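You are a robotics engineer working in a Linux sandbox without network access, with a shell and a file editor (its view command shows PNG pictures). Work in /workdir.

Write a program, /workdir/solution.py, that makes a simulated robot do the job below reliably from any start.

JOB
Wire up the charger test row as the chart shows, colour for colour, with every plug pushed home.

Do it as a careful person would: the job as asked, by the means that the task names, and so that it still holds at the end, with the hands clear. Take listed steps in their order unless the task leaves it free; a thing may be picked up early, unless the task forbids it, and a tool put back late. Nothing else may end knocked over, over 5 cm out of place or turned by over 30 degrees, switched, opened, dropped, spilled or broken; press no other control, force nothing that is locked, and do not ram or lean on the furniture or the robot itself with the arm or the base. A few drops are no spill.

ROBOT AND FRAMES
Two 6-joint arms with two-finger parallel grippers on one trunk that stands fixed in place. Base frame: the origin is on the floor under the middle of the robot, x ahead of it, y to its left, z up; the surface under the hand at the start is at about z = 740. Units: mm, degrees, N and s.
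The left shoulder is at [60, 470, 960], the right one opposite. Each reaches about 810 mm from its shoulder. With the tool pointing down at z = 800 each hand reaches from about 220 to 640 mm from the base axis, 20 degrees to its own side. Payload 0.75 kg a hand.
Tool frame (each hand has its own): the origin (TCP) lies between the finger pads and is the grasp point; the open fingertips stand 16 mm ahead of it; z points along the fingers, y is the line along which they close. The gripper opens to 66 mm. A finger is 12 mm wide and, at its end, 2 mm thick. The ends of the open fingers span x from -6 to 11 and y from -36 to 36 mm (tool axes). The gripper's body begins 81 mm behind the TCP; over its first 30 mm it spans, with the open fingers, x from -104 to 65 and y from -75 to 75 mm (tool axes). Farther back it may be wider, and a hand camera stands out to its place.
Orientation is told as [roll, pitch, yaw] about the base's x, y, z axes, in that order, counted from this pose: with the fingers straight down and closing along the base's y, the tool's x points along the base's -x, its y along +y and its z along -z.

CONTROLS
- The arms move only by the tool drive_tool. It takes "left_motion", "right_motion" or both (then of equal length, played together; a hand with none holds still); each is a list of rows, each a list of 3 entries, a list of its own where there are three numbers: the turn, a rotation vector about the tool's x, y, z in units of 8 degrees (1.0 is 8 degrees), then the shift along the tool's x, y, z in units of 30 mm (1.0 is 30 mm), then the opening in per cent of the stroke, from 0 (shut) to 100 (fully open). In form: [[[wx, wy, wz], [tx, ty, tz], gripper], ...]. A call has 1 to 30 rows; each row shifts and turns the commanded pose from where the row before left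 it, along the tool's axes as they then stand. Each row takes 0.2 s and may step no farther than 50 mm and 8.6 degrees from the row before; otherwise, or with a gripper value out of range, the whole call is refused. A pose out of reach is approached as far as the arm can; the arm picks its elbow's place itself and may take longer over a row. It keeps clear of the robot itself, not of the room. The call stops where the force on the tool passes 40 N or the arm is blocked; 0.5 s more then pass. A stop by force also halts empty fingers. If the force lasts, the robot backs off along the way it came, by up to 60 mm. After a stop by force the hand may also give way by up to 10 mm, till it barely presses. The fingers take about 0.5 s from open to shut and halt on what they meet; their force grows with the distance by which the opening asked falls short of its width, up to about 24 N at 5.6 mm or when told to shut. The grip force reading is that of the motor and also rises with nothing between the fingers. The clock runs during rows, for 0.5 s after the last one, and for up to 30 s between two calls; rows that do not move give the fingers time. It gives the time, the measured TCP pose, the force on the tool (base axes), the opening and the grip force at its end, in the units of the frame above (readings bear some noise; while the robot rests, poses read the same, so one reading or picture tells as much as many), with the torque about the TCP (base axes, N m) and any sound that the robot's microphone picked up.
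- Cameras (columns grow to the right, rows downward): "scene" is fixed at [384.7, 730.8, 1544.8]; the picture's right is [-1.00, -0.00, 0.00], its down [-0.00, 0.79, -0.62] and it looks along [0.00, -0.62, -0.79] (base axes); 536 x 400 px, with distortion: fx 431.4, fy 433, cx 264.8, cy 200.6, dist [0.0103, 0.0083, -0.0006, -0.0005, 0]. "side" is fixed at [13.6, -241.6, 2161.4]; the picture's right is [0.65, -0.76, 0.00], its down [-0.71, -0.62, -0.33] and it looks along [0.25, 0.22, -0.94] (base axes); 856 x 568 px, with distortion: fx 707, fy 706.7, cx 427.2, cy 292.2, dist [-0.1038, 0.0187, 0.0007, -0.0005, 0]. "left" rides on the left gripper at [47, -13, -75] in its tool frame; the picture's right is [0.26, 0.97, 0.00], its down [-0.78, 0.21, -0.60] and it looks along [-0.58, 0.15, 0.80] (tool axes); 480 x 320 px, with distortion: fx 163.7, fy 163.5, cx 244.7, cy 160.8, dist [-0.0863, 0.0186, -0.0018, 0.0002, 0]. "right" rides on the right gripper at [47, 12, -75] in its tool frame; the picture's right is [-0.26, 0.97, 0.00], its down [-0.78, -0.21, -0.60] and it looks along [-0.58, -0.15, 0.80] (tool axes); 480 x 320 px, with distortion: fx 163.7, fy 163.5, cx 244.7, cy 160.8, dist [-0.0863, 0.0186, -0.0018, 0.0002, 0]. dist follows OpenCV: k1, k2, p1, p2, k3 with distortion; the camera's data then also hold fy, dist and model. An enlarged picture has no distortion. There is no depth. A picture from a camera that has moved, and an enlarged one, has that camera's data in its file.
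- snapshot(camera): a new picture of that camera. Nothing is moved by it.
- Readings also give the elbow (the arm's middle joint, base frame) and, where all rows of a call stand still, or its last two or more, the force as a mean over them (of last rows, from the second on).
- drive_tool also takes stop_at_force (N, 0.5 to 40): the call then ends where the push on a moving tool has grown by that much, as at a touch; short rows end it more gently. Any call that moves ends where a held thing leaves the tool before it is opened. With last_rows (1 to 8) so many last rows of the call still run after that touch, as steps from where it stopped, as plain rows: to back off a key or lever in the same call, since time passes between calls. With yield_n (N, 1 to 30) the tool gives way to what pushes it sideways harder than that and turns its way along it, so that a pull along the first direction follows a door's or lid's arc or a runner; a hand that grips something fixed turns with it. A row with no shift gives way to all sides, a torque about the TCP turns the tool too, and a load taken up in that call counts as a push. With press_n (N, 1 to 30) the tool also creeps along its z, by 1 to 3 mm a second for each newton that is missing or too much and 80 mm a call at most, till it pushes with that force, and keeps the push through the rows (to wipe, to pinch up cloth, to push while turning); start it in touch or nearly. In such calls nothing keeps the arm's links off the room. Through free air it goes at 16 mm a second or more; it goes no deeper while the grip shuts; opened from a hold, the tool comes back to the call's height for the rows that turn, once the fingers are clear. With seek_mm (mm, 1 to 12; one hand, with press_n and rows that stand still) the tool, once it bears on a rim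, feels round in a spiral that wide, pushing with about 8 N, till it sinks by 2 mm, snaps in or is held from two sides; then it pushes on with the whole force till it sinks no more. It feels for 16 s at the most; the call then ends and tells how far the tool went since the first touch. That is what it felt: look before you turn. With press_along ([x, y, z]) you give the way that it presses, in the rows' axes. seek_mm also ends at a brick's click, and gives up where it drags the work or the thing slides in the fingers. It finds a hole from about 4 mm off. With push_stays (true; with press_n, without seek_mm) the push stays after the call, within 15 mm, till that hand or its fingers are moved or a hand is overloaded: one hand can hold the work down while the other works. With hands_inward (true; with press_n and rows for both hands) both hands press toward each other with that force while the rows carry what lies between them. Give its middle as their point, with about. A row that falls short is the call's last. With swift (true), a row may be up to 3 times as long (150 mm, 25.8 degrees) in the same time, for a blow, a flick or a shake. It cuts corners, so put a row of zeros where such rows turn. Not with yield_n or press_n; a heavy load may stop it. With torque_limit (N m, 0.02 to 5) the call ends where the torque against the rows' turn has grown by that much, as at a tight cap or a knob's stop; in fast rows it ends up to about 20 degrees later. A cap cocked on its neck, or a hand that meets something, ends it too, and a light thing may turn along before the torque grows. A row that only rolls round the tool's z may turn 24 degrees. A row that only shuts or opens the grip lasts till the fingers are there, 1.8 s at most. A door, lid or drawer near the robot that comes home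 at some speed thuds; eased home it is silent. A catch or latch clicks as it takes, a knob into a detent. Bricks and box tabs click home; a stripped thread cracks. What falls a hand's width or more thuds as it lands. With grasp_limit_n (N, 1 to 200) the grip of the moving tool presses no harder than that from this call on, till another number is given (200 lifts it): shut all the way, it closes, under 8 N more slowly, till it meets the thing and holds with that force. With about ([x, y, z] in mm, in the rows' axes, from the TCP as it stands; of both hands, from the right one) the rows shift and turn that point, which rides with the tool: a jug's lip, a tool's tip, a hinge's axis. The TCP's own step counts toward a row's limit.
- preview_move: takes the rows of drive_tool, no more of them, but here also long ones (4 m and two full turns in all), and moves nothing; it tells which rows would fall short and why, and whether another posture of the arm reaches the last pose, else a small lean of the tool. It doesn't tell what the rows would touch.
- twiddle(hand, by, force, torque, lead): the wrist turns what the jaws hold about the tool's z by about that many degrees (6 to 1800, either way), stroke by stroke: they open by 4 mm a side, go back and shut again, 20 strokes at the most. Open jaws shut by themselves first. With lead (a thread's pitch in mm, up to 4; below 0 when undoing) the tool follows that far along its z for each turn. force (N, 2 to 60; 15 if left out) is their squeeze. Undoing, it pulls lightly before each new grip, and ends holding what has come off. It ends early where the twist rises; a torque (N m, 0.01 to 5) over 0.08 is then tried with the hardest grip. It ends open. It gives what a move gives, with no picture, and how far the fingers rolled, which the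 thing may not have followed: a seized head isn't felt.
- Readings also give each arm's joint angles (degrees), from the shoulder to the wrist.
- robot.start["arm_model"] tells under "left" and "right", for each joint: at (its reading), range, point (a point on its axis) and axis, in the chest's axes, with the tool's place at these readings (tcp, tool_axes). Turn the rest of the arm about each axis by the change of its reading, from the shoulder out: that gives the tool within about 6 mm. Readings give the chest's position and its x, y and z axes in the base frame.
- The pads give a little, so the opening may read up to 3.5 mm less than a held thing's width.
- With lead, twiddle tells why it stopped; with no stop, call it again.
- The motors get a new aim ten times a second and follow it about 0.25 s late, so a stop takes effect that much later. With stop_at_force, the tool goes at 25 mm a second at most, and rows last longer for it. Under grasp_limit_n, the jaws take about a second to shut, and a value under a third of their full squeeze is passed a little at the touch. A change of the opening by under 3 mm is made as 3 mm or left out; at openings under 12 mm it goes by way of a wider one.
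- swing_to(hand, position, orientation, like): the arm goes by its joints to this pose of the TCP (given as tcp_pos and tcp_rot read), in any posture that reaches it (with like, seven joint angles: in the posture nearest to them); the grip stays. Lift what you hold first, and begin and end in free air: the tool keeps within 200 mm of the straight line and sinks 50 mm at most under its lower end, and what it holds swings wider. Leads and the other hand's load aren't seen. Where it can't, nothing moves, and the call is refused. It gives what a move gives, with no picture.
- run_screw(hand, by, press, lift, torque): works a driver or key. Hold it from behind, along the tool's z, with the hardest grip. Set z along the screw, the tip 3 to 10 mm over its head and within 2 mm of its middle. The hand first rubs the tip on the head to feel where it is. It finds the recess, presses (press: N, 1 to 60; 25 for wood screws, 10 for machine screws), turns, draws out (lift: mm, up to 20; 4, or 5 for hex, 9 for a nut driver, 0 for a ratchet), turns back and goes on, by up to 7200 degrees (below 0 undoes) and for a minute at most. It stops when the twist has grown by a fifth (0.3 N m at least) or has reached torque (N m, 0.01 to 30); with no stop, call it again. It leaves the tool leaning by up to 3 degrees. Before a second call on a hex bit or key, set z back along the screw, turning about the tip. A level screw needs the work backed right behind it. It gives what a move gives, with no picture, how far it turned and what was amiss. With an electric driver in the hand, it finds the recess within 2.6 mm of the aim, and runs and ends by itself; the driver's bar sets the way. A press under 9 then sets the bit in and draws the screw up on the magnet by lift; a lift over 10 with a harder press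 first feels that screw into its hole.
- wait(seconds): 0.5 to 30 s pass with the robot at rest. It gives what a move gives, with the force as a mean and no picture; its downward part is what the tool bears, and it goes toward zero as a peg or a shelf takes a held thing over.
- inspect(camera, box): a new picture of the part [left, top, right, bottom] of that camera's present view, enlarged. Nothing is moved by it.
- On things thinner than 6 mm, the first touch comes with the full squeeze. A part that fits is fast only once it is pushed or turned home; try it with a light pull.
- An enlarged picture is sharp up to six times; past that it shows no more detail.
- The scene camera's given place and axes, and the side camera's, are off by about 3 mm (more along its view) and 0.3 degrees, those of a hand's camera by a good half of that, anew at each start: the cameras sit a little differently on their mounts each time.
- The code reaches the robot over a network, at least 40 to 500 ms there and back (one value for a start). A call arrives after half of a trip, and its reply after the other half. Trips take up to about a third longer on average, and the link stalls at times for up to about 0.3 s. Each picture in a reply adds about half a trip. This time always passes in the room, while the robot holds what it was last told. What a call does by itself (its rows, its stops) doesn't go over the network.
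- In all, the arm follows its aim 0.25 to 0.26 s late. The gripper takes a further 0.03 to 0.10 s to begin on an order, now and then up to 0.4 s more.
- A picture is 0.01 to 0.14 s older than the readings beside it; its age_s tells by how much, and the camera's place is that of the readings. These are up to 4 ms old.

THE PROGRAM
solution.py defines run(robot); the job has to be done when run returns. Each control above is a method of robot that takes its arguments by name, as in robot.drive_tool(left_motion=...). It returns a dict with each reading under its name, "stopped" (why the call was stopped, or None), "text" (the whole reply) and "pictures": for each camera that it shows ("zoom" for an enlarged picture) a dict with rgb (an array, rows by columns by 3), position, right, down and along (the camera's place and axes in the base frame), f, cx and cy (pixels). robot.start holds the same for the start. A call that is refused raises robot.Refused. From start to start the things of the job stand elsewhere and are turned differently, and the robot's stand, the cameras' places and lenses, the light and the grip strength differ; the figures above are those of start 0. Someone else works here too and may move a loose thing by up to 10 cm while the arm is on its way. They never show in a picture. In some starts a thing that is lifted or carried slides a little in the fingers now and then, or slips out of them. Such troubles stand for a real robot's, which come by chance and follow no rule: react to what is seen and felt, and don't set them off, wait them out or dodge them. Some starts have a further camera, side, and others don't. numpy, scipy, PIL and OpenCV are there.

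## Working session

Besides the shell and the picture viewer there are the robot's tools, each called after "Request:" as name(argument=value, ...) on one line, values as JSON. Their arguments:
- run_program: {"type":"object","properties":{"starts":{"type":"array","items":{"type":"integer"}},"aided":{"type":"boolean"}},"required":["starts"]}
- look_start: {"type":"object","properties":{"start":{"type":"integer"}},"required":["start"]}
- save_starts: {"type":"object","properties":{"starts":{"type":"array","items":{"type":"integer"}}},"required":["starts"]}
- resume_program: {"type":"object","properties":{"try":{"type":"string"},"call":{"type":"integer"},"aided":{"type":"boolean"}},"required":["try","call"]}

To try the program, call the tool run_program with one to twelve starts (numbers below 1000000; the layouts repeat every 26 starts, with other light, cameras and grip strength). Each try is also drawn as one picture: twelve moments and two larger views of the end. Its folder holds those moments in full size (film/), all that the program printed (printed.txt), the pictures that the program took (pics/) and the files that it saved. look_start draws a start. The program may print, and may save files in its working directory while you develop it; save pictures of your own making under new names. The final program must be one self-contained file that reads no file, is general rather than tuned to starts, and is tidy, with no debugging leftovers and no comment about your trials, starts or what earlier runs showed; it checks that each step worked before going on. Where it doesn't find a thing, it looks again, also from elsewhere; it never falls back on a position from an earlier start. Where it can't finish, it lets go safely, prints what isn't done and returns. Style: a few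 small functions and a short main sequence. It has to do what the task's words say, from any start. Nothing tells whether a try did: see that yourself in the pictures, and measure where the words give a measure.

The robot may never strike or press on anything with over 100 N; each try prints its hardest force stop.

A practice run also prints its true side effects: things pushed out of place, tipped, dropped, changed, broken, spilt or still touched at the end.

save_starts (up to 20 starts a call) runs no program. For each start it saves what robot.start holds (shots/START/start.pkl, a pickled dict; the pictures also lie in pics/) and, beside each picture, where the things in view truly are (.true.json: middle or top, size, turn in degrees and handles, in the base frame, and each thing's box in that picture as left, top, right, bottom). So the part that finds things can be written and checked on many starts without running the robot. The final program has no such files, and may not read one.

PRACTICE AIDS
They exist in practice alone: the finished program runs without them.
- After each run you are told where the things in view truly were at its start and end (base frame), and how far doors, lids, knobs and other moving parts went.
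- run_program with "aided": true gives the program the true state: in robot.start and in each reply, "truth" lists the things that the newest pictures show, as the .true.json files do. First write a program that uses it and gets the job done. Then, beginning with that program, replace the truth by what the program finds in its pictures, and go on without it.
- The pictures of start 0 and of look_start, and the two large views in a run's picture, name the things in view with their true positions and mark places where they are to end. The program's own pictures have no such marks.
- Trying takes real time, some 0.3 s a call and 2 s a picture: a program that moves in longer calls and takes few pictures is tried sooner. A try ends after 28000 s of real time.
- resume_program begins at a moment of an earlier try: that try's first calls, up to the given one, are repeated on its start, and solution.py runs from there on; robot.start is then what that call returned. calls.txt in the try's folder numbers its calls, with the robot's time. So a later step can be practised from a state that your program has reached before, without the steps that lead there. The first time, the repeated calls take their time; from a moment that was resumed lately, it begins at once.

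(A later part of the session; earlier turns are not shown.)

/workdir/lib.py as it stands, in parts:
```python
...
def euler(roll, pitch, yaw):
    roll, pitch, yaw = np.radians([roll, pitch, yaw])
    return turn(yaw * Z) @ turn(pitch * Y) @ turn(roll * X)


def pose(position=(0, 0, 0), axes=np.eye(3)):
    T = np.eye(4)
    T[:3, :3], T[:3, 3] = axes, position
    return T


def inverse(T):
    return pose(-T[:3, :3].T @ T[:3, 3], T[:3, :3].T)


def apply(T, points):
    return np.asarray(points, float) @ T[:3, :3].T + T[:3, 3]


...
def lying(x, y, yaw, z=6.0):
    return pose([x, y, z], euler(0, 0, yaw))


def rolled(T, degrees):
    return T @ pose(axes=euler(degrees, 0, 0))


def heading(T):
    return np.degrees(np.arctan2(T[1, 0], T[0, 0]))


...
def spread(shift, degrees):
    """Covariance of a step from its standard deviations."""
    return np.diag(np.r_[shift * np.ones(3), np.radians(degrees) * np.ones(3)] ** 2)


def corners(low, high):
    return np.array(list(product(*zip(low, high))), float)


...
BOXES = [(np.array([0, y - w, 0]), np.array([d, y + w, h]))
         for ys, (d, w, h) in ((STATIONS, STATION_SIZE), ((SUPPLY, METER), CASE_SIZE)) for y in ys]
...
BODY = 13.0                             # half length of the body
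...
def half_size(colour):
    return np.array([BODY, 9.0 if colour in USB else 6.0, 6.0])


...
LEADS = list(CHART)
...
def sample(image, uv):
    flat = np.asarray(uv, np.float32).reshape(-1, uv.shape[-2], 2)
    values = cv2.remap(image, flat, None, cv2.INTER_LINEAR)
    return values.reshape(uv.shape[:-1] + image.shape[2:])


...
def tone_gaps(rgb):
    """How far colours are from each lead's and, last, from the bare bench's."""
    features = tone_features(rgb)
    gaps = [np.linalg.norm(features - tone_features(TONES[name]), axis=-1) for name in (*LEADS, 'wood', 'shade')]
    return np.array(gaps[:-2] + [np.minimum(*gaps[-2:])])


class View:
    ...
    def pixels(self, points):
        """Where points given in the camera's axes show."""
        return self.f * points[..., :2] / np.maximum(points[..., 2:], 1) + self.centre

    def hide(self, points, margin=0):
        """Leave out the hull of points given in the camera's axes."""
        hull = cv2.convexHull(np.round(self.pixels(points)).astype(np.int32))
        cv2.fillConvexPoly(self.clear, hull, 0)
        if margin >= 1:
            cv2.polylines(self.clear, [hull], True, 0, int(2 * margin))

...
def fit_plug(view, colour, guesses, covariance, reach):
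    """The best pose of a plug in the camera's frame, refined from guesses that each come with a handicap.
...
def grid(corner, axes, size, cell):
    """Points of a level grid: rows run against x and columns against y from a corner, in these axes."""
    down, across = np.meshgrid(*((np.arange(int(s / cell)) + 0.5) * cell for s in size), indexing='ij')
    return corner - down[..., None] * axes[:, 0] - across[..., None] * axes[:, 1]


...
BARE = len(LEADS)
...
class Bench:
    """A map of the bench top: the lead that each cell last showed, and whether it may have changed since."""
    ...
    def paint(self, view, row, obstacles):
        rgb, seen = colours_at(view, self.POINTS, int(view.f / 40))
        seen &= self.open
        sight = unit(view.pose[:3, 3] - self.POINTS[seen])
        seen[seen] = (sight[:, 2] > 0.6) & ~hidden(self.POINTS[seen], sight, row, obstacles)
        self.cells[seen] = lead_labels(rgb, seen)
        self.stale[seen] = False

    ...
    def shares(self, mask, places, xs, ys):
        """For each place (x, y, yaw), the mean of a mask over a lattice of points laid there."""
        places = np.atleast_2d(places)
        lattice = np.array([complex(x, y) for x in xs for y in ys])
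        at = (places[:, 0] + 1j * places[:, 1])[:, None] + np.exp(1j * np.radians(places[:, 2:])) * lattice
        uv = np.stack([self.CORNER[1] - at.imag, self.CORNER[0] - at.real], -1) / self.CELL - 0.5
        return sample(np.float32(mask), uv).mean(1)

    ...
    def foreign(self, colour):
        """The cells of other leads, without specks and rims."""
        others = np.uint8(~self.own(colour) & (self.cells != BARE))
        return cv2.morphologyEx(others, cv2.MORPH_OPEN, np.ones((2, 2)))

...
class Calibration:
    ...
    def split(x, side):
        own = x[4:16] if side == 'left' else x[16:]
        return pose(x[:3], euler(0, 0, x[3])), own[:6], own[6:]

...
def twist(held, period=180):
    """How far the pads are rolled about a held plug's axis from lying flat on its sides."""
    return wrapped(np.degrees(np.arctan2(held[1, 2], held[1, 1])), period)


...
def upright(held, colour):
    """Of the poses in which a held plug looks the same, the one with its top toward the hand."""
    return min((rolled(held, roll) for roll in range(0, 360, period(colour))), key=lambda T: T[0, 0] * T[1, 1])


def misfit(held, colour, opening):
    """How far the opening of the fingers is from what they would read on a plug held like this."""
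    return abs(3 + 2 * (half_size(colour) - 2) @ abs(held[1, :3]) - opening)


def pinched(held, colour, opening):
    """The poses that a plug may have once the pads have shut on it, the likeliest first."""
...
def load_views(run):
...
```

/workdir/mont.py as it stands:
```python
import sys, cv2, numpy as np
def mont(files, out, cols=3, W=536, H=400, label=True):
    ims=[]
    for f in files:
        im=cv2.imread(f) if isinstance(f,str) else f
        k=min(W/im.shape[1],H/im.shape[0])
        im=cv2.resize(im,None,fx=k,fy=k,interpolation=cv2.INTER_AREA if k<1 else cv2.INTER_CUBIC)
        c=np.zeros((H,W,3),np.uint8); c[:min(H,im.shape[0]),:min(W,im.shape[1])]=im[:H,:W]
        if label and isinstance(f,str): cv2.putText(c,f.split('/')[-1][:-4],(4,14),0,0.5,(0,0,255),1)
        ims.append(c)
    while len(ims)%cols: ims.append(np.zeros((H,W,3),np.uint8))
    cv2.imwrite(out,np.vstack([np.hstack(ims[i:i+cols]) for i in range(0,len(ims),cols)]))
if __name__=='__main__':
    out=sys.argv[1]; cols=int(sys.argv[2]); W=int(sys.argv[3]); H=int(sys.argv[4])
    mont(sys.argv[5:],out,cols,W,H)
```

```bash
cd /workdir && cat > c1.py <<'EOF'
from lib import *
import glob,os
os.makedirs('cc',exist_ok=True)
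def strays(view,held_cam,colour):
    labels=tone_gaps(view.rgb).argmin(0)
    local=apply(held_cam,corners((-30,-16,-8),(26,16,14)))
    zone=np.zeros(labels.shape,np.uint8); cv2.fillConvexPoly(zone,cv2.convexHull(np.round(view.pixels(local)).astype(np.int32)),1)
    view.hide(apply(held_cam,corners(-half_size(colour),half_size(colour)*[1,1,1]+[10,0,0])),3)
    clear=cv2.erode(view.clear,np.ones((25,25)))
    out=np.full(labels.shape,BARE)
    for i,c in enumerate(LEADS):
        if c!=colour:
            m=cv2.morphologyEx(np.uint8(labels==i),cv2.MORPH_OPEN,cv2.getStructuringElement(2,(15,15)))
            out[(m>0)&(zone>0)&(clear>0)]=i
    return out,zone*clear
res=[]
for run in sorted(glob.glob('runs/025_start*')):
    for V in load_views(run):
        t=V.rec['tag']
        if t[0]=='held' and t[3]==2.5:
            out,z=strays(V,inverse(V.rec['camera'])@t[2],t[1])
            cnt=[(out==i).sum() for i in range(7)]
            im=np.clip(V.rgb[:,:,::-1],0,255).astype(np.uint8).copy()
            for m,col in ((out!=BARE,(255,0,255)),(z>0,(255,255,0))):
                cs,_=cv2.findContours(np.uint8(m),cv2.RETR_LIST,cv2.CHAIN_APPROX_NONE); cv2.drawContours(im,cs,-1,col,1)
            name=f'cc/{max(cnt):05d}_{run[-1]}_{V.rec["n"]}_{LEADS[np.argmax(cnt)]}.jpg'
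            cv2.imwrite(name,im); res.append(max(cnt))
print(len(res),np.histogram(res,[0,1,100,300,600,1000,2000,4000,1e6])[0])
EOF
rm -rf cc; python3 c1.py; python3 mont.py m.png 6 320 213 $(ls -r cc/*.jpg | head -48)
```

```text
223 [78 10  5 11 11 37 55 16]
```

View /workdir/m.png

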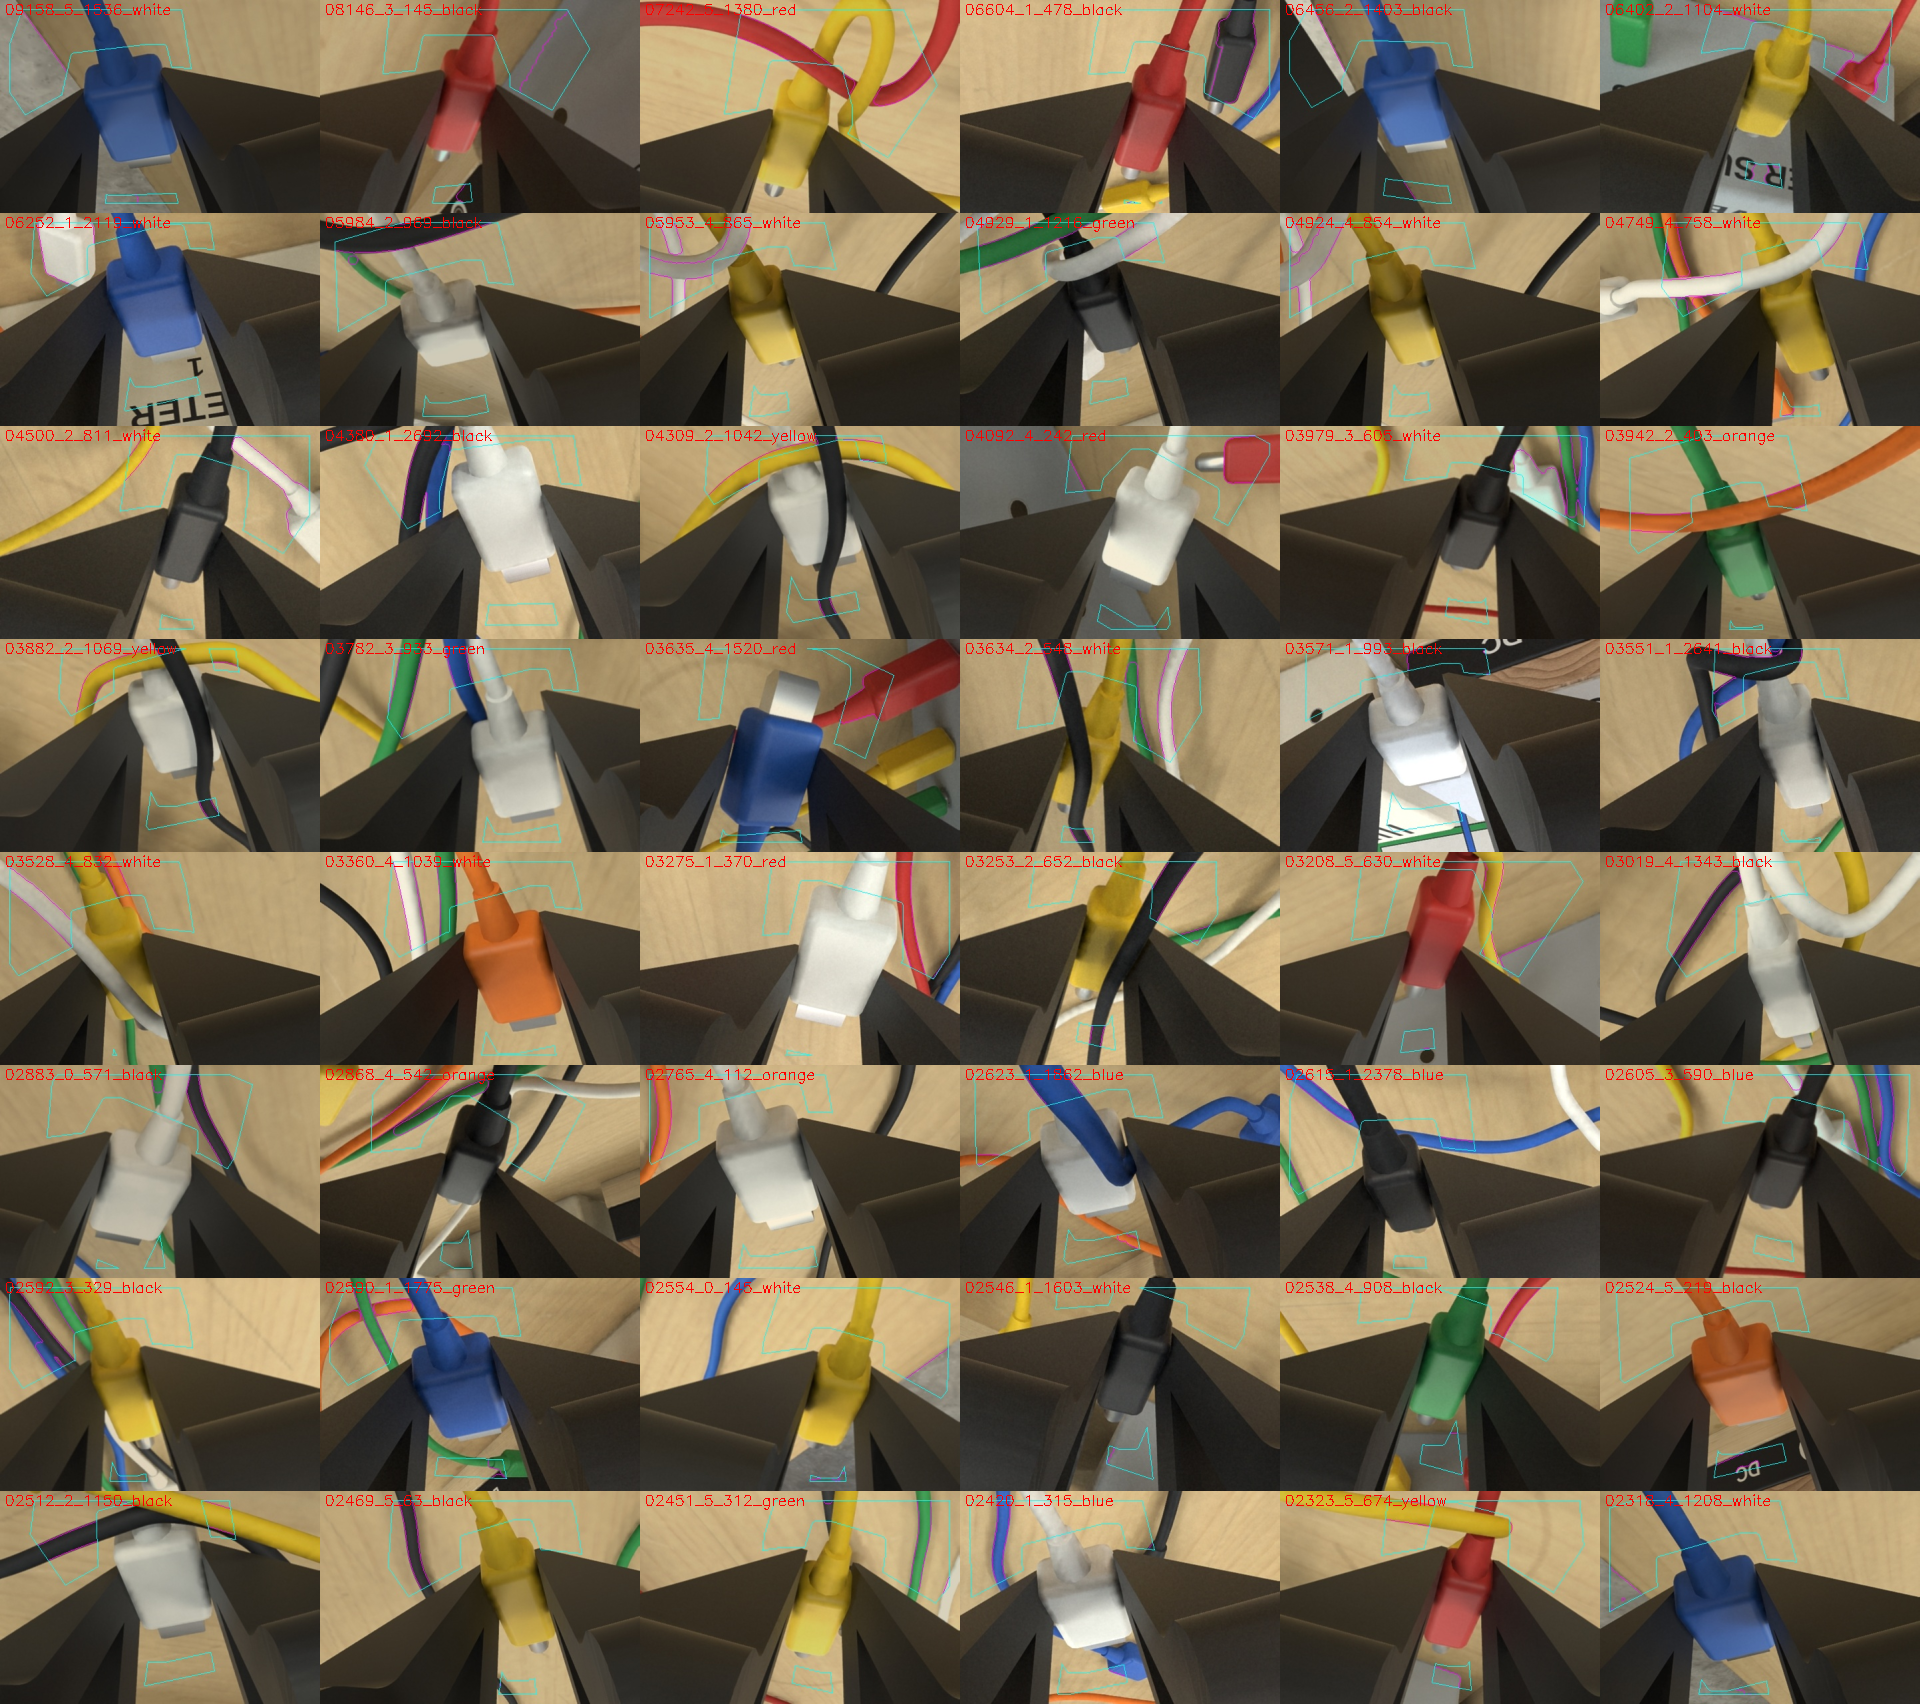

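```bash
cd /workdir && cat > c2.py <<'EOF'
import re,glob,numpy as np
v=[]
for f in sorted(glob.glob('runs/025*/o.txt')):
    st=0
    for l in open(f):
        if l.startswith('JOB'): t=l.split(' t ')[1].split()[0]; call=l.split()[-1]
        m=re.match(r'  plan (\w+) .* lies ([-\d.]+) clutter (\d+)',l)
        if m: st=(m[1],float(m[2]),int(m[3]))
        m=re.match(r'  held (\w+) \[.*?\] \[(.*?)\] (\d+) ([\d.]+) merit (\S+) open ([\d.]+)',l)
        if m and st:
            o=float(m[6]); usb=m[1] in('blue','white','orange'); ex=o-(17 if usb and o>15 else 11)
            v.append(ex)
            if abs(ex)>0.5: print(f[14],t,call,m[1],st,'open',o,'rpy',m[2],m[3],m[4])
            st=0
print(np.histogram(v,np.arange(-1,3.1,.25)))
EOF
python3 c2.py
```

```text
1 2699.8 1849 white ('insert', -0.6, 0) open 18.1 rpy -179.4  -20.7 -180.  19 0.46
2 2154.1 1208 white ('insert', 0.0, 11) open 19.4 rpy  163.   -24.3 -179.3 27 0.66
3 623.3 408 orange ('stage', -2.9, 0) open 18.3 rpy -162.4   -2.8  179.9 39 0.91
4 1215.8 682 red ('insert', -24.6, 0) open 14.5 rpy 154.4 -20.4 180.  28 0.9
4 2533.8 1506 blue ('stage', 7.9, 0) open 20.2 rpy -156.3  -17.8    1.4 43 0.81
5 624.3 397 white ('stage', -0.3, 2) open 18.3 rpy -179.5  -23.7 -179.3 20 0.8
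(array([  0,   0,   0, 138,  69,   1,   1,   0,   1,   2,   0,   0,   0,
         1,   0,   0]), array([-1.  , -0.75, -0.5 , -0.25,  0.  ,  0.25,  0.5 ,  0.75,  1.  ,
        1.25,  1.5 ,  1.75,  2.  ,  2.25,  2.5 ,  2.75,  3.  ]))
```

```bash
cd /workdir && cat > c1.py <<'EOF'
from lib import *
import glob,os
os.makedirs('cc',exist_ok=True)
def strays(view,held_cam,colour):
    labels=tone_gaps(view.rgb).argmin(0)
    uv=view.pixels(apply(held_cam,grid(np.array([10,half_size(colour)[1]-2,6]),np.eye(3),(20,2*half_size(colour)[1]-4),0.5)))
    m=np.uint8((labels!=LEADS.index(colour))&(labels!=BARE))
    m=cv2.morphologyEx(m,cv2.MORPH_OPEN,np.ones((15,15)))*cv2.erode(view.clear,np.ones((15,15)))
    return sample(np.float32(m),uv).mean(),m,uv
res=[]
for run in sorted(glob.glob('runs/025_start*')):
    for V in load_views(run):
        t=V.rec['tag']
        if t[0]=='held' and t[3]==2.5:
            h=upright(pinched(t[2],t[1],V.rec['opening'])[0],t[1])
            h=rolled(h,twist(h,90)*0)
            s,m,uv=strays(V,inverse(V.rec['camera'])@t[2]@pose(axes=euler(round(twist(t[2])/90)*90,0,0)),t[1])
            im=np.clip(V.rgb[:,:,::-1],0,255).astype(np.uint8).copy()
            cs,_=cv2.findContours(np.uint8(m),cv2.RETR_LIST,cv2.CHAIN_APPROX_NONE); cv2.drawContours(im,cs,-1,(255,0,255),1)
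            cv2.polylines(im,[cv2.convexHull(np.int32(uv.reshape(-1,2)))],True,(255,255,0),1)
            name=f'cc/{int(s*100):03d}_{run[-1]}_{V.rec["n"]}.jpg'
            cv2.imwrite(name,im); res.append(s)
print(len(res),np.histogram(res,[0,.01,.02,.05,.1,.2,.4,1])[0])
EOF
rm -rf cc; python3 c1.py; python3 mont.py m.png 6 320 213 $(ls -r cc/*.jpg | head -36)
```

```text
223 [202   2   2   0   5   8   4]
```

View /workdir/m.png

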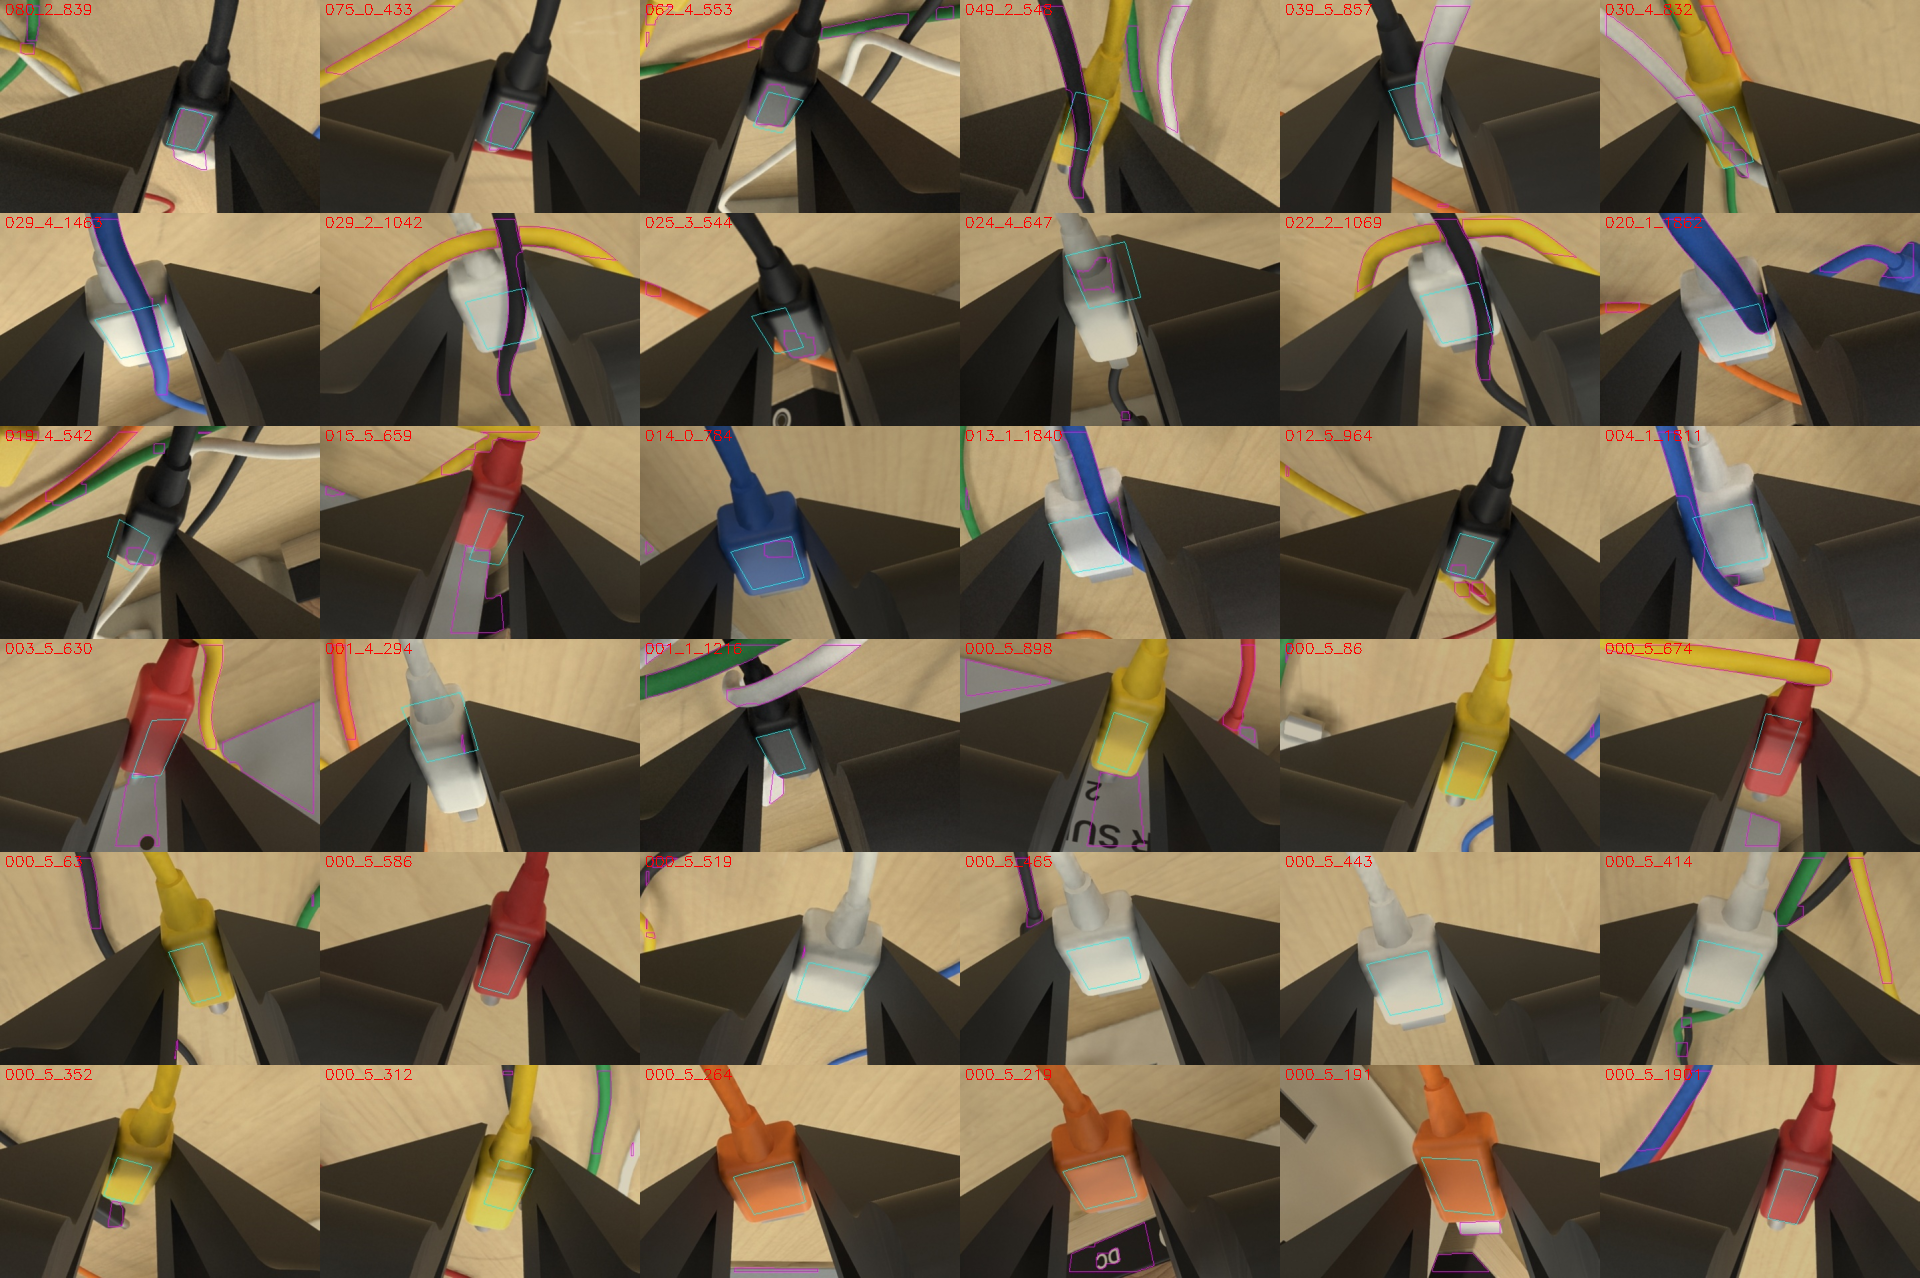

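```bash
cd /workdir && cat > c3.py <<'EOF'
from lib import *
import glob,re,os
caged={(2,548),(5,857),(4,832),(4,1463),(2,1042),(2,1069),(1,1862),(1,1840),(1,1811),(2,652),(5,414)}
os.makedirs('cc',exist_ok=True); out=[]
for run in sorted(glob.glob('runs/025_start*')):
    S=int(run[-1]); Vs=load_views(run); wired=set(); jobs=[]
    for l in open(run+'/o.txt'):
        m=re.match(r'(HOME|LOST) (\w+) \(0.0, ([-\d.]+)',l)
        if m: (wired.add if m[1]=='HOME' else wired.discard)((m[2],m[3]))
        if l.startswith('JOB'): jobs.append(dict(c=l.split()[1],call=int(l.split()[-1]),w={c for c,_ in wired},p=None,plan=None))
        m=re.match(r'  sight \w+ \[(.*?)\] \[(.*?)\]',l)
        if m and jobs[-1]['p'] is None: jobs[-1]['p']=lying(*np.array(m[1].split(),float)[:2],float(m[2].split()[2]))
        if l.startswith('  plan'): jobs[-1]['plan']=l.split()[1]+' cl '+l.split()[-1]
    for j,k in zip(jobs,jobs[1:]+[dict(call=1e9)]):
        vs=[V for V in Vs if j['call']<V.rec['n']<=k['call']]
        cl=[V for V in vs if V.rec['tag'][0]=='close']; he=[V.rec['n'] for V in vs if V.rec['tag'][0]=='held' and V.rec['tag'][3]==2.5]
        if not(cl and j['plan'] and j['p'] is not None): continue
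        V=cl[0]; b=Bench(V.rec['row']); b.paint(V,V.rec['row'],BOXES); c=j['c']; half=half_size(c)[1]; pl=(*j['p'][:2,3],heading(j['p']))
        F=b.foreign(c); W=F*np.isin(b.cells,[LEADS.index(x) for x in j['w']])
        side=np.arange(half+1,half+10,1.5); side=np.r_[side,-side]
        r=[[100*b.shares(M,pl,a+np.linspace(-8,8,9),ys)[0] for M,ys in((F,np.linspace(1-half,half-1,9)),(W,side),(F,side))] for a in(-1,-7,6)]
        isc=any((S,n) in caged for n in he); out.append((r[0],isc))
        if max(r[0])>2 or isc:
            name=f'{S}_{he[0] if he else 0}'
            print(name,c,j['plan'],'CAGED'*isc,np.round(r).astype(int).tolist())
            if max(r[0][:2])>2 or isc:
                u=V.pixels(apply(inverse(V.pose),j['p'][:3,3])).astype(int); im=np.clip(np.pad(V.rgb[:,:,::-1],((100,100),(100,100),(0,0))),0,255).astype(np.uint8)
                cv2.imwrite(f'cc/{int(r[0][0]):02d}_{int(r[0][1]):02d}_{name}{"C"*isc}.jpg',im[u[1]+20:u[1]+180,u[0]+20:u[0]+180])
print(len(out))
EOF
rm -rf cc; python3 c3.py; python3 mont.py m.png 8 240 240 $(ls -r cc/*.jpg | head -48)
```

```text
0_190 yellow stage cl 6  [[1, 3, 21], [5, 3, 18], [0, 1, 24]]
0_324 orange stage cl 19  [[0, 0, 28], [0, 0, 38], [1, 0, 16]]
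0_598 white stage cl 19  [[0, 6, 35], [0, 6, 33], [0, 1, 33]]
0_666 white stage cl 20  [[1, 29, 37], [8, 23, 27], [4, 29, 37]]
1_80 blue stage cl 14  [[0, 0, 17], [0, 0, 12], [0, 0, 19]]
1_113 yellow stage cl 14  [[0, 0, 25], [0, 0, 26], [0, 0, 25]]
1_136 yellow stage cl 6  [[0, 0, 6], [0, 0, 0], [6, 0, 19]]
1_291 white stage cl 26  [[0, 0, 32], [0, 0, 33], [0, 0, 32]]
1_370 white stage cl 8  [[0, 0, 10], [0, 0, 20], [0, 0, 1]]
1_0 red stage cl 17  [[0, 0, 24], [0, 0, 36], [0, 0, 9]]
1_0 red stage cl 12  [[0, 0, 13], [0, 0, 19], [0, 0, 6]]
1_478 red stage cl 8  [[0, 0, 6], [0, 0, 10], [0, 0, 2]]
1_564 red stage cl 21  [[0, 4, 48], [1, 2, 50], [2, 5, 36]]
1_0 black insert cl 3  [[9, 3, 13], [5, 6, 17], [17, 1, 8]]
1_681 yellow stage cl 16  [[0, 0, 26], [0, 0, 31], [0, 0, 14]]
1_0 black insert cl 4  [[9, 7, 18], [3, 10, 21], [16, 2, 12]]
1_1194 black stage cl 13  [[10, 0, 16], [0, 0, 12], [29, 0, 21]]
1_1756 blue stage cl 16  [[8, 18, 23], [0, 15, 18], [21, 12, 17]]
1_1775 blue insert cl 5  [[0, 4, 5], [0, 10, 13], [1, 1, 1]]
1_1811 white stage cl 14 CAGED [[0, 20, 32], [0, 19, 31], [0, 19, 30]]
1_1840 white stage cl 17 CAGED [[31, 0, 0], [30, 0, 0], [30, 0, 0]]
1_1862 white insert cl 0 CAGED [[0, 0, 0], [0, 0, 0], [0, 0, 0]]
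1_0 black insert cl 8  [[0, 5, 5], [0, 8, 8], [0, 2, 2]]
1_2215 black insert cl 12  [[0, 12, 12], [0, 15, 18], [0, 6, 6]]
1_2378 black insert cl 14  [[1, 14, 25], [1, 16, 23], [1, 10, 15]]
1_2470 white stage cl 7  [[0, 6, 10], [0, 0, 0], [1, 7, 14]]
1_0 white stage cl 22  [[15, 34, 36], [35, 22, 22], [2, 34, 36]]
1_2692 white stage cl 7  [[0, 8, 9], [0, 21, 23], [0, 0, 1]]
1_0 white stage cl 9  [[8, 26, 28], [7, 24, 27], [10, 27, 28]]
1_0 white insert cl 7  [[1, 9, 10], [0, 0, 0], [2, 21, 24]]
1_2891 white insert cl 8  [[1, 12, 12], [0, 0, 0], [2, 26, 28]]
2_81 black stage cl 13  [[0, 0, 21], [0, 0, 19], [0, 0, 24]]
2_446 yellow stage cl 13  [[1, 12, 24], [0, 7, 15], [5, 13, 21]]
2_472 white stage cl 18  [[0, 13, 35], [0, 15, 27], [12, 7, 37]]
2_548 yellow stage cl 24 CAGED [[1, 1, 43], [7, 1, 43], [0, 0, 32]]
2_652 yellow stage cl 20 CAGED [[32, 0, 0], [31, 0, 0], [34, 0, 0]]
2_711 yellow insert cl 3  [[0, 0, 8], [0, 0, 15], [0, 0, 0]]
2_811 black stage cl 12  [[0, 15, 15], [0, 22, 23], [0, 5, 5]]
2_1015 white stage cl 10  [[0, 12, 15], [8, 23, 27], [0, 0, 2]]
2_1042 white stage cl 10 CAGED [[7, 15, 19], [17, 8, 11], [1, 20, 22]]
2_1069 white stage cl 9 CAGED [[0, 20, 23], [0, 18, 22], [6, 16, 17]]
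2_1150 white stage cl 4  [[0, 5, 6], [2, 15, 18], [0, 0, 0]]
2_1198 white stage cl 13  [[0, 23, 27], [0, 21, 26], [0, 22, 26]]
2_1220 white insert cl 11  [[0, 18, 19], [2, 19, 21], [0, 10, 10]]
2_1290 yellow stage cl 13  [[0, 14, 16], [0, 17, 23], [0, 13, 14]]
2_1470 white insert cl 13  [[0, 16, 18], [0, 20, 21], [10, 22, 28]]
3_88 white stage cl 2  [[0, 0, 2], [2, 0, 14], [0, 0, 0]]
3_329 yellow stage cl 20  [[0, 0, 27], [0, 0, 21], [0, 0, 27]]
3_835 white stage cl 16  [[0, 20, 24], [0, 10, 10], [0, 25, 33]]
3_933 white stage cl 14  [[0, 20, 26], [5, 28, 33], [0, 9, 13]]
4_0 black stage cl 13  [[1, 5, 17], [1, 5, 25], [2, 5, 18]]
4_542 black insert cl 6  [[0, 5, 8], [1, 5, 10], [1, 6, 15]]
4_596 white stage cl 10  [[0, 10, 13], [1, 16, 20], [0, 3, 3]]
4_673 red stage cl 6  [[0, 1, 7], [0, 4, 22], [0, 0, 0]]
4_832 yellow stage cl 30 CAGED [[39, 11, 43], [37, 11, 42], [24, 17, 51]]
4_1039 orange stage cl 11  [[0, 11, 20], [3, 17, 23], [0, 4, 9]]
4_1343 white stage cl 7  [[0, 6, 6], [0, 1, 1], [0, 13, 16]]
4_1463 white insert cl 14 CAGED [[0, 15, 27], [0, 16, 28], [0, 13, 25]]
5_312 yellow insert cl 4  [[0, 0, 5], [0, 0, 12], [0, 0, 0]]
5_414 white stage cl 2 CAGED [[4, 0, 14], [7, 0, 10], [2, 0, 24]]
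5_443 white stage cl 9  [[0, 0, 25], [0, 0, 24], [3, 0, 23]]
5_630 red stage cl 23  [[26, 18, 22], [43, 15, 18], [3, 14, 19]]
5_659 red insert cl 4  [[0, 4, 4], [0, 11, 15], [0, 0, 0]]
5_857 black stage cl 6 CAGED [[18, 12, 12], [16, 13, 14], [15, 12, 13]]
5_1380 yellow stage cl 7  [[12, 5, 8], [24, 17, 24], [0, 0, 0]]
5_1718 yellow insert cl 4  [[0, 4, 4], [0, 5, 6], [0, 0, 0]]
224
```

View /workdir/m.png

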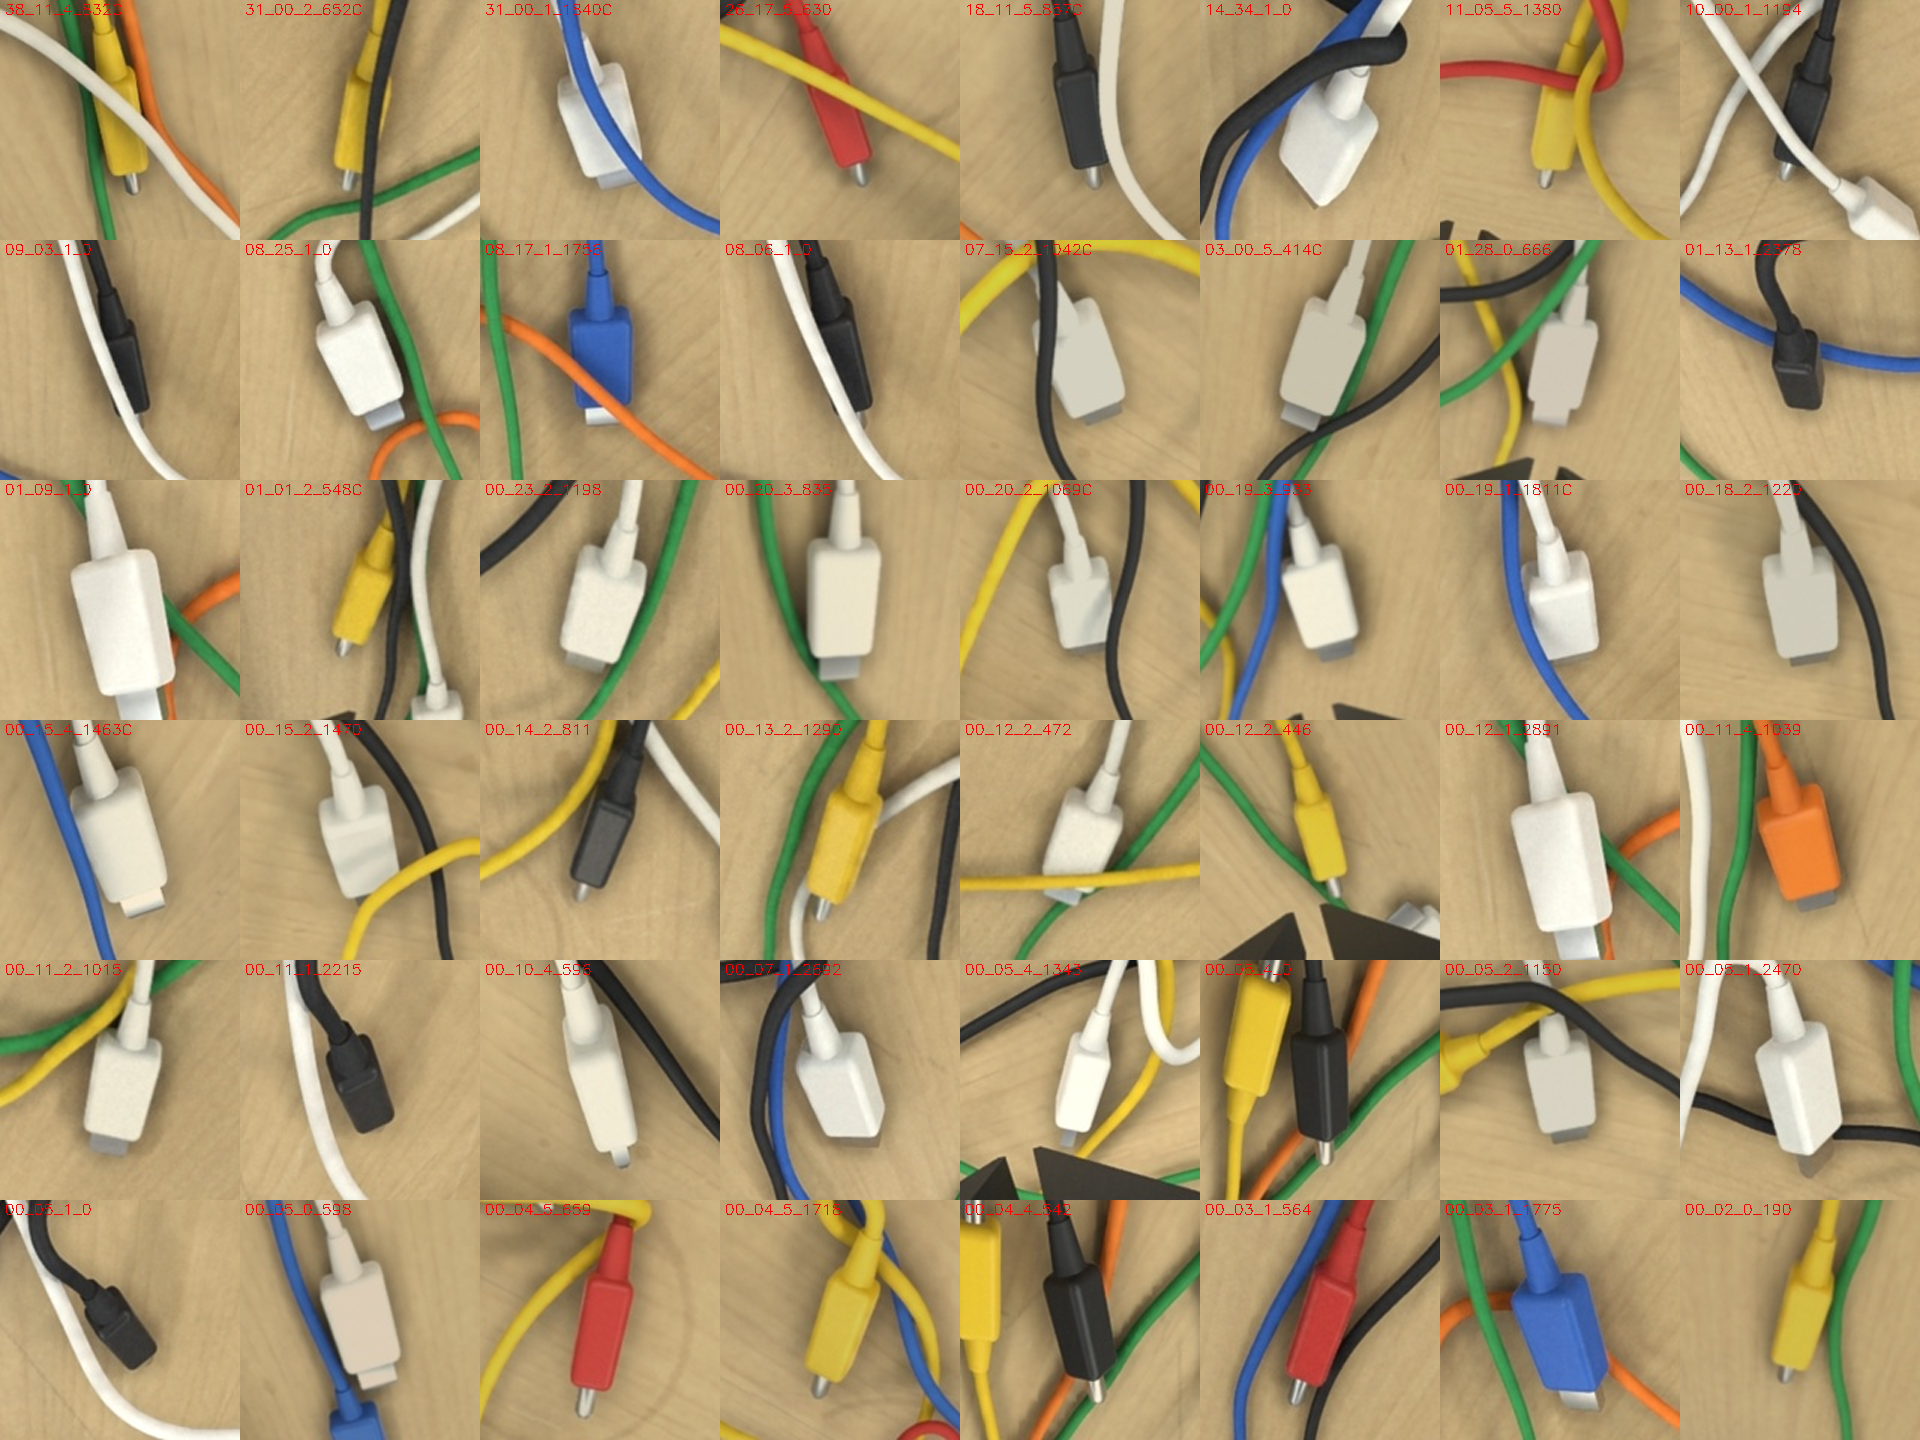

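```bash
cd /workdir && cat > c1.py <<'EOF'
from lib import *
import glob,os
os.makedirs('cc',exist_ok=True)
def overlaid(view, plug, colour):
    """How much of a plug is behind something of another lead's colour that also shows beyond its rear."""
    body, half = np.zeros(view.clear.shape, np.uint8), half_size(colour) - 1.5
    for low, high in ((-half, half), ((-24, -2, -2), (-BODY, 2, 2))):
        cv2.fillConvexPoly(body, cv2.convexHull(np.int32(view.pixels(apply(plug, corners(low, high))))), 1)
    local = apply(inverse(plug), np.zeros(3))
    beyond = (cv2.dilate(body, np.ones((41, 41))) == 0) & (np.indices(body.shape)[0] < view.pixels(plug[:3, 3])[1])
    labels = np.where(cv2.erode(view.clear, np.ones((15, 15))) > 0, tone_gaps(view.rgb).argmin(0), BARE)
    most = 0; M=np.zeros_like(body)
    for other in set(range(BARE)) - {LEADS.index(colour)}:
        count, parts = cv2.connectedComponents(cv2.morphologyEx(np.uint8(labels == other), cv2.MORPH_OPEN, np.ones((9, 9))))
        over, far = (np.bincount(parts[zone], minlength=count)[1:] for zone in (body > 0, beyond))
        most = max(most, *over[far > 500], 0)
        for k in np.nonzero((far>500)&(over>0))[0]: M[parts==k+1]=1
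    return most, M, body
res=[]
for run in sorted(glob.glob('runs/025_start*')+glob.glob('runs/02[34]_start*')):
    for V in load_views(run):
        t=V.rec['tag']
        if t[0]=='held' and t[3]==2.5:
            colour,held,slack=t[1:]; cam=V.rec['camera']; op=V.rec['opening']; guesses=[]
            for T, pitch in product(pinched(held, colour, op)[:2], (0, -9, 9, -18, 18)):
                guess = pose(T[:3, 3], euler(0, pitch, 0) @ T[:3, :3])
                guesses.append((inverse(cam) @ guess, abs(pitch) / 8 + misfit(guess, colour, op)))
            fit = fit_plug(V, colour, guesses, spread([slack, 1.5, slack], [2 * slack, 2 * slack, 1]), slack)
            s,m,body=overlaid(V,fit.pose,colour)
            im=np.clip(V.rgb[:,:,::-1],0,255).astype(np.uint8).copy()
            for x,col in((m,(255,0,255)),(body,(255,255,0))):
                cs,_=cv2.findContours(np.uint8(x),cv2.RETR_LIST,cv2.CHAIN_APPROX_NONE); cv2.drawContours(im,cs,-1,col,1)
            name=f'cc/{s:04d}_{run[7]}_{run.split("start")[1]}_{V.rec["n"]}.jpg'
            cv2.imwrite(name,im); res.append(s)
print(len(res),np.histogram(res,[0,1,50,100,200,400,800,1e5])[0])
EOF
rm -rf cc; python3 c1.py; python3 mont.py m.png 6 320 213 $(ls -r cc/*.jpg | head -36)
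```

```text
Traceback (most recent call last):
  File "/workdir/c1.py", line 21, in <module>
    for V in load_views(run):
             ~~~~~~~~~~^^^^^
  File "/workdir/lib.py", line 1843, in load_views
    f=names[calls.index(v['n'])]
            ~~~~~~~~~~~^^^^^^^^
ValueError: 26 is not in list
ls: cannot access 'cc/*.jpg': No such file or directory
Traceback (most recent call last):
  File "/workdir/mont.py", line 15, in <module>
    mont(sys.argv[5:],out,cols,W,H)
    ~~~~^^^^^^^^^^^^^^^^^^^^^^^^^^^
  File "/workdir/mont.py", line 12, in mont
    cv2.imwrite(out,np.vstack([np.hstack(ims[i:i+cols]) for i in range(0,len(ims),cols)]))
                    ~~~~~~~~~^^^^^^^^^^^^^^^^^^^^^^^^^^^^^^^^^^^^^^^^^^^^^^^^^^^^^^^^^^^^
ValueError: need at least one array to concatenate
```

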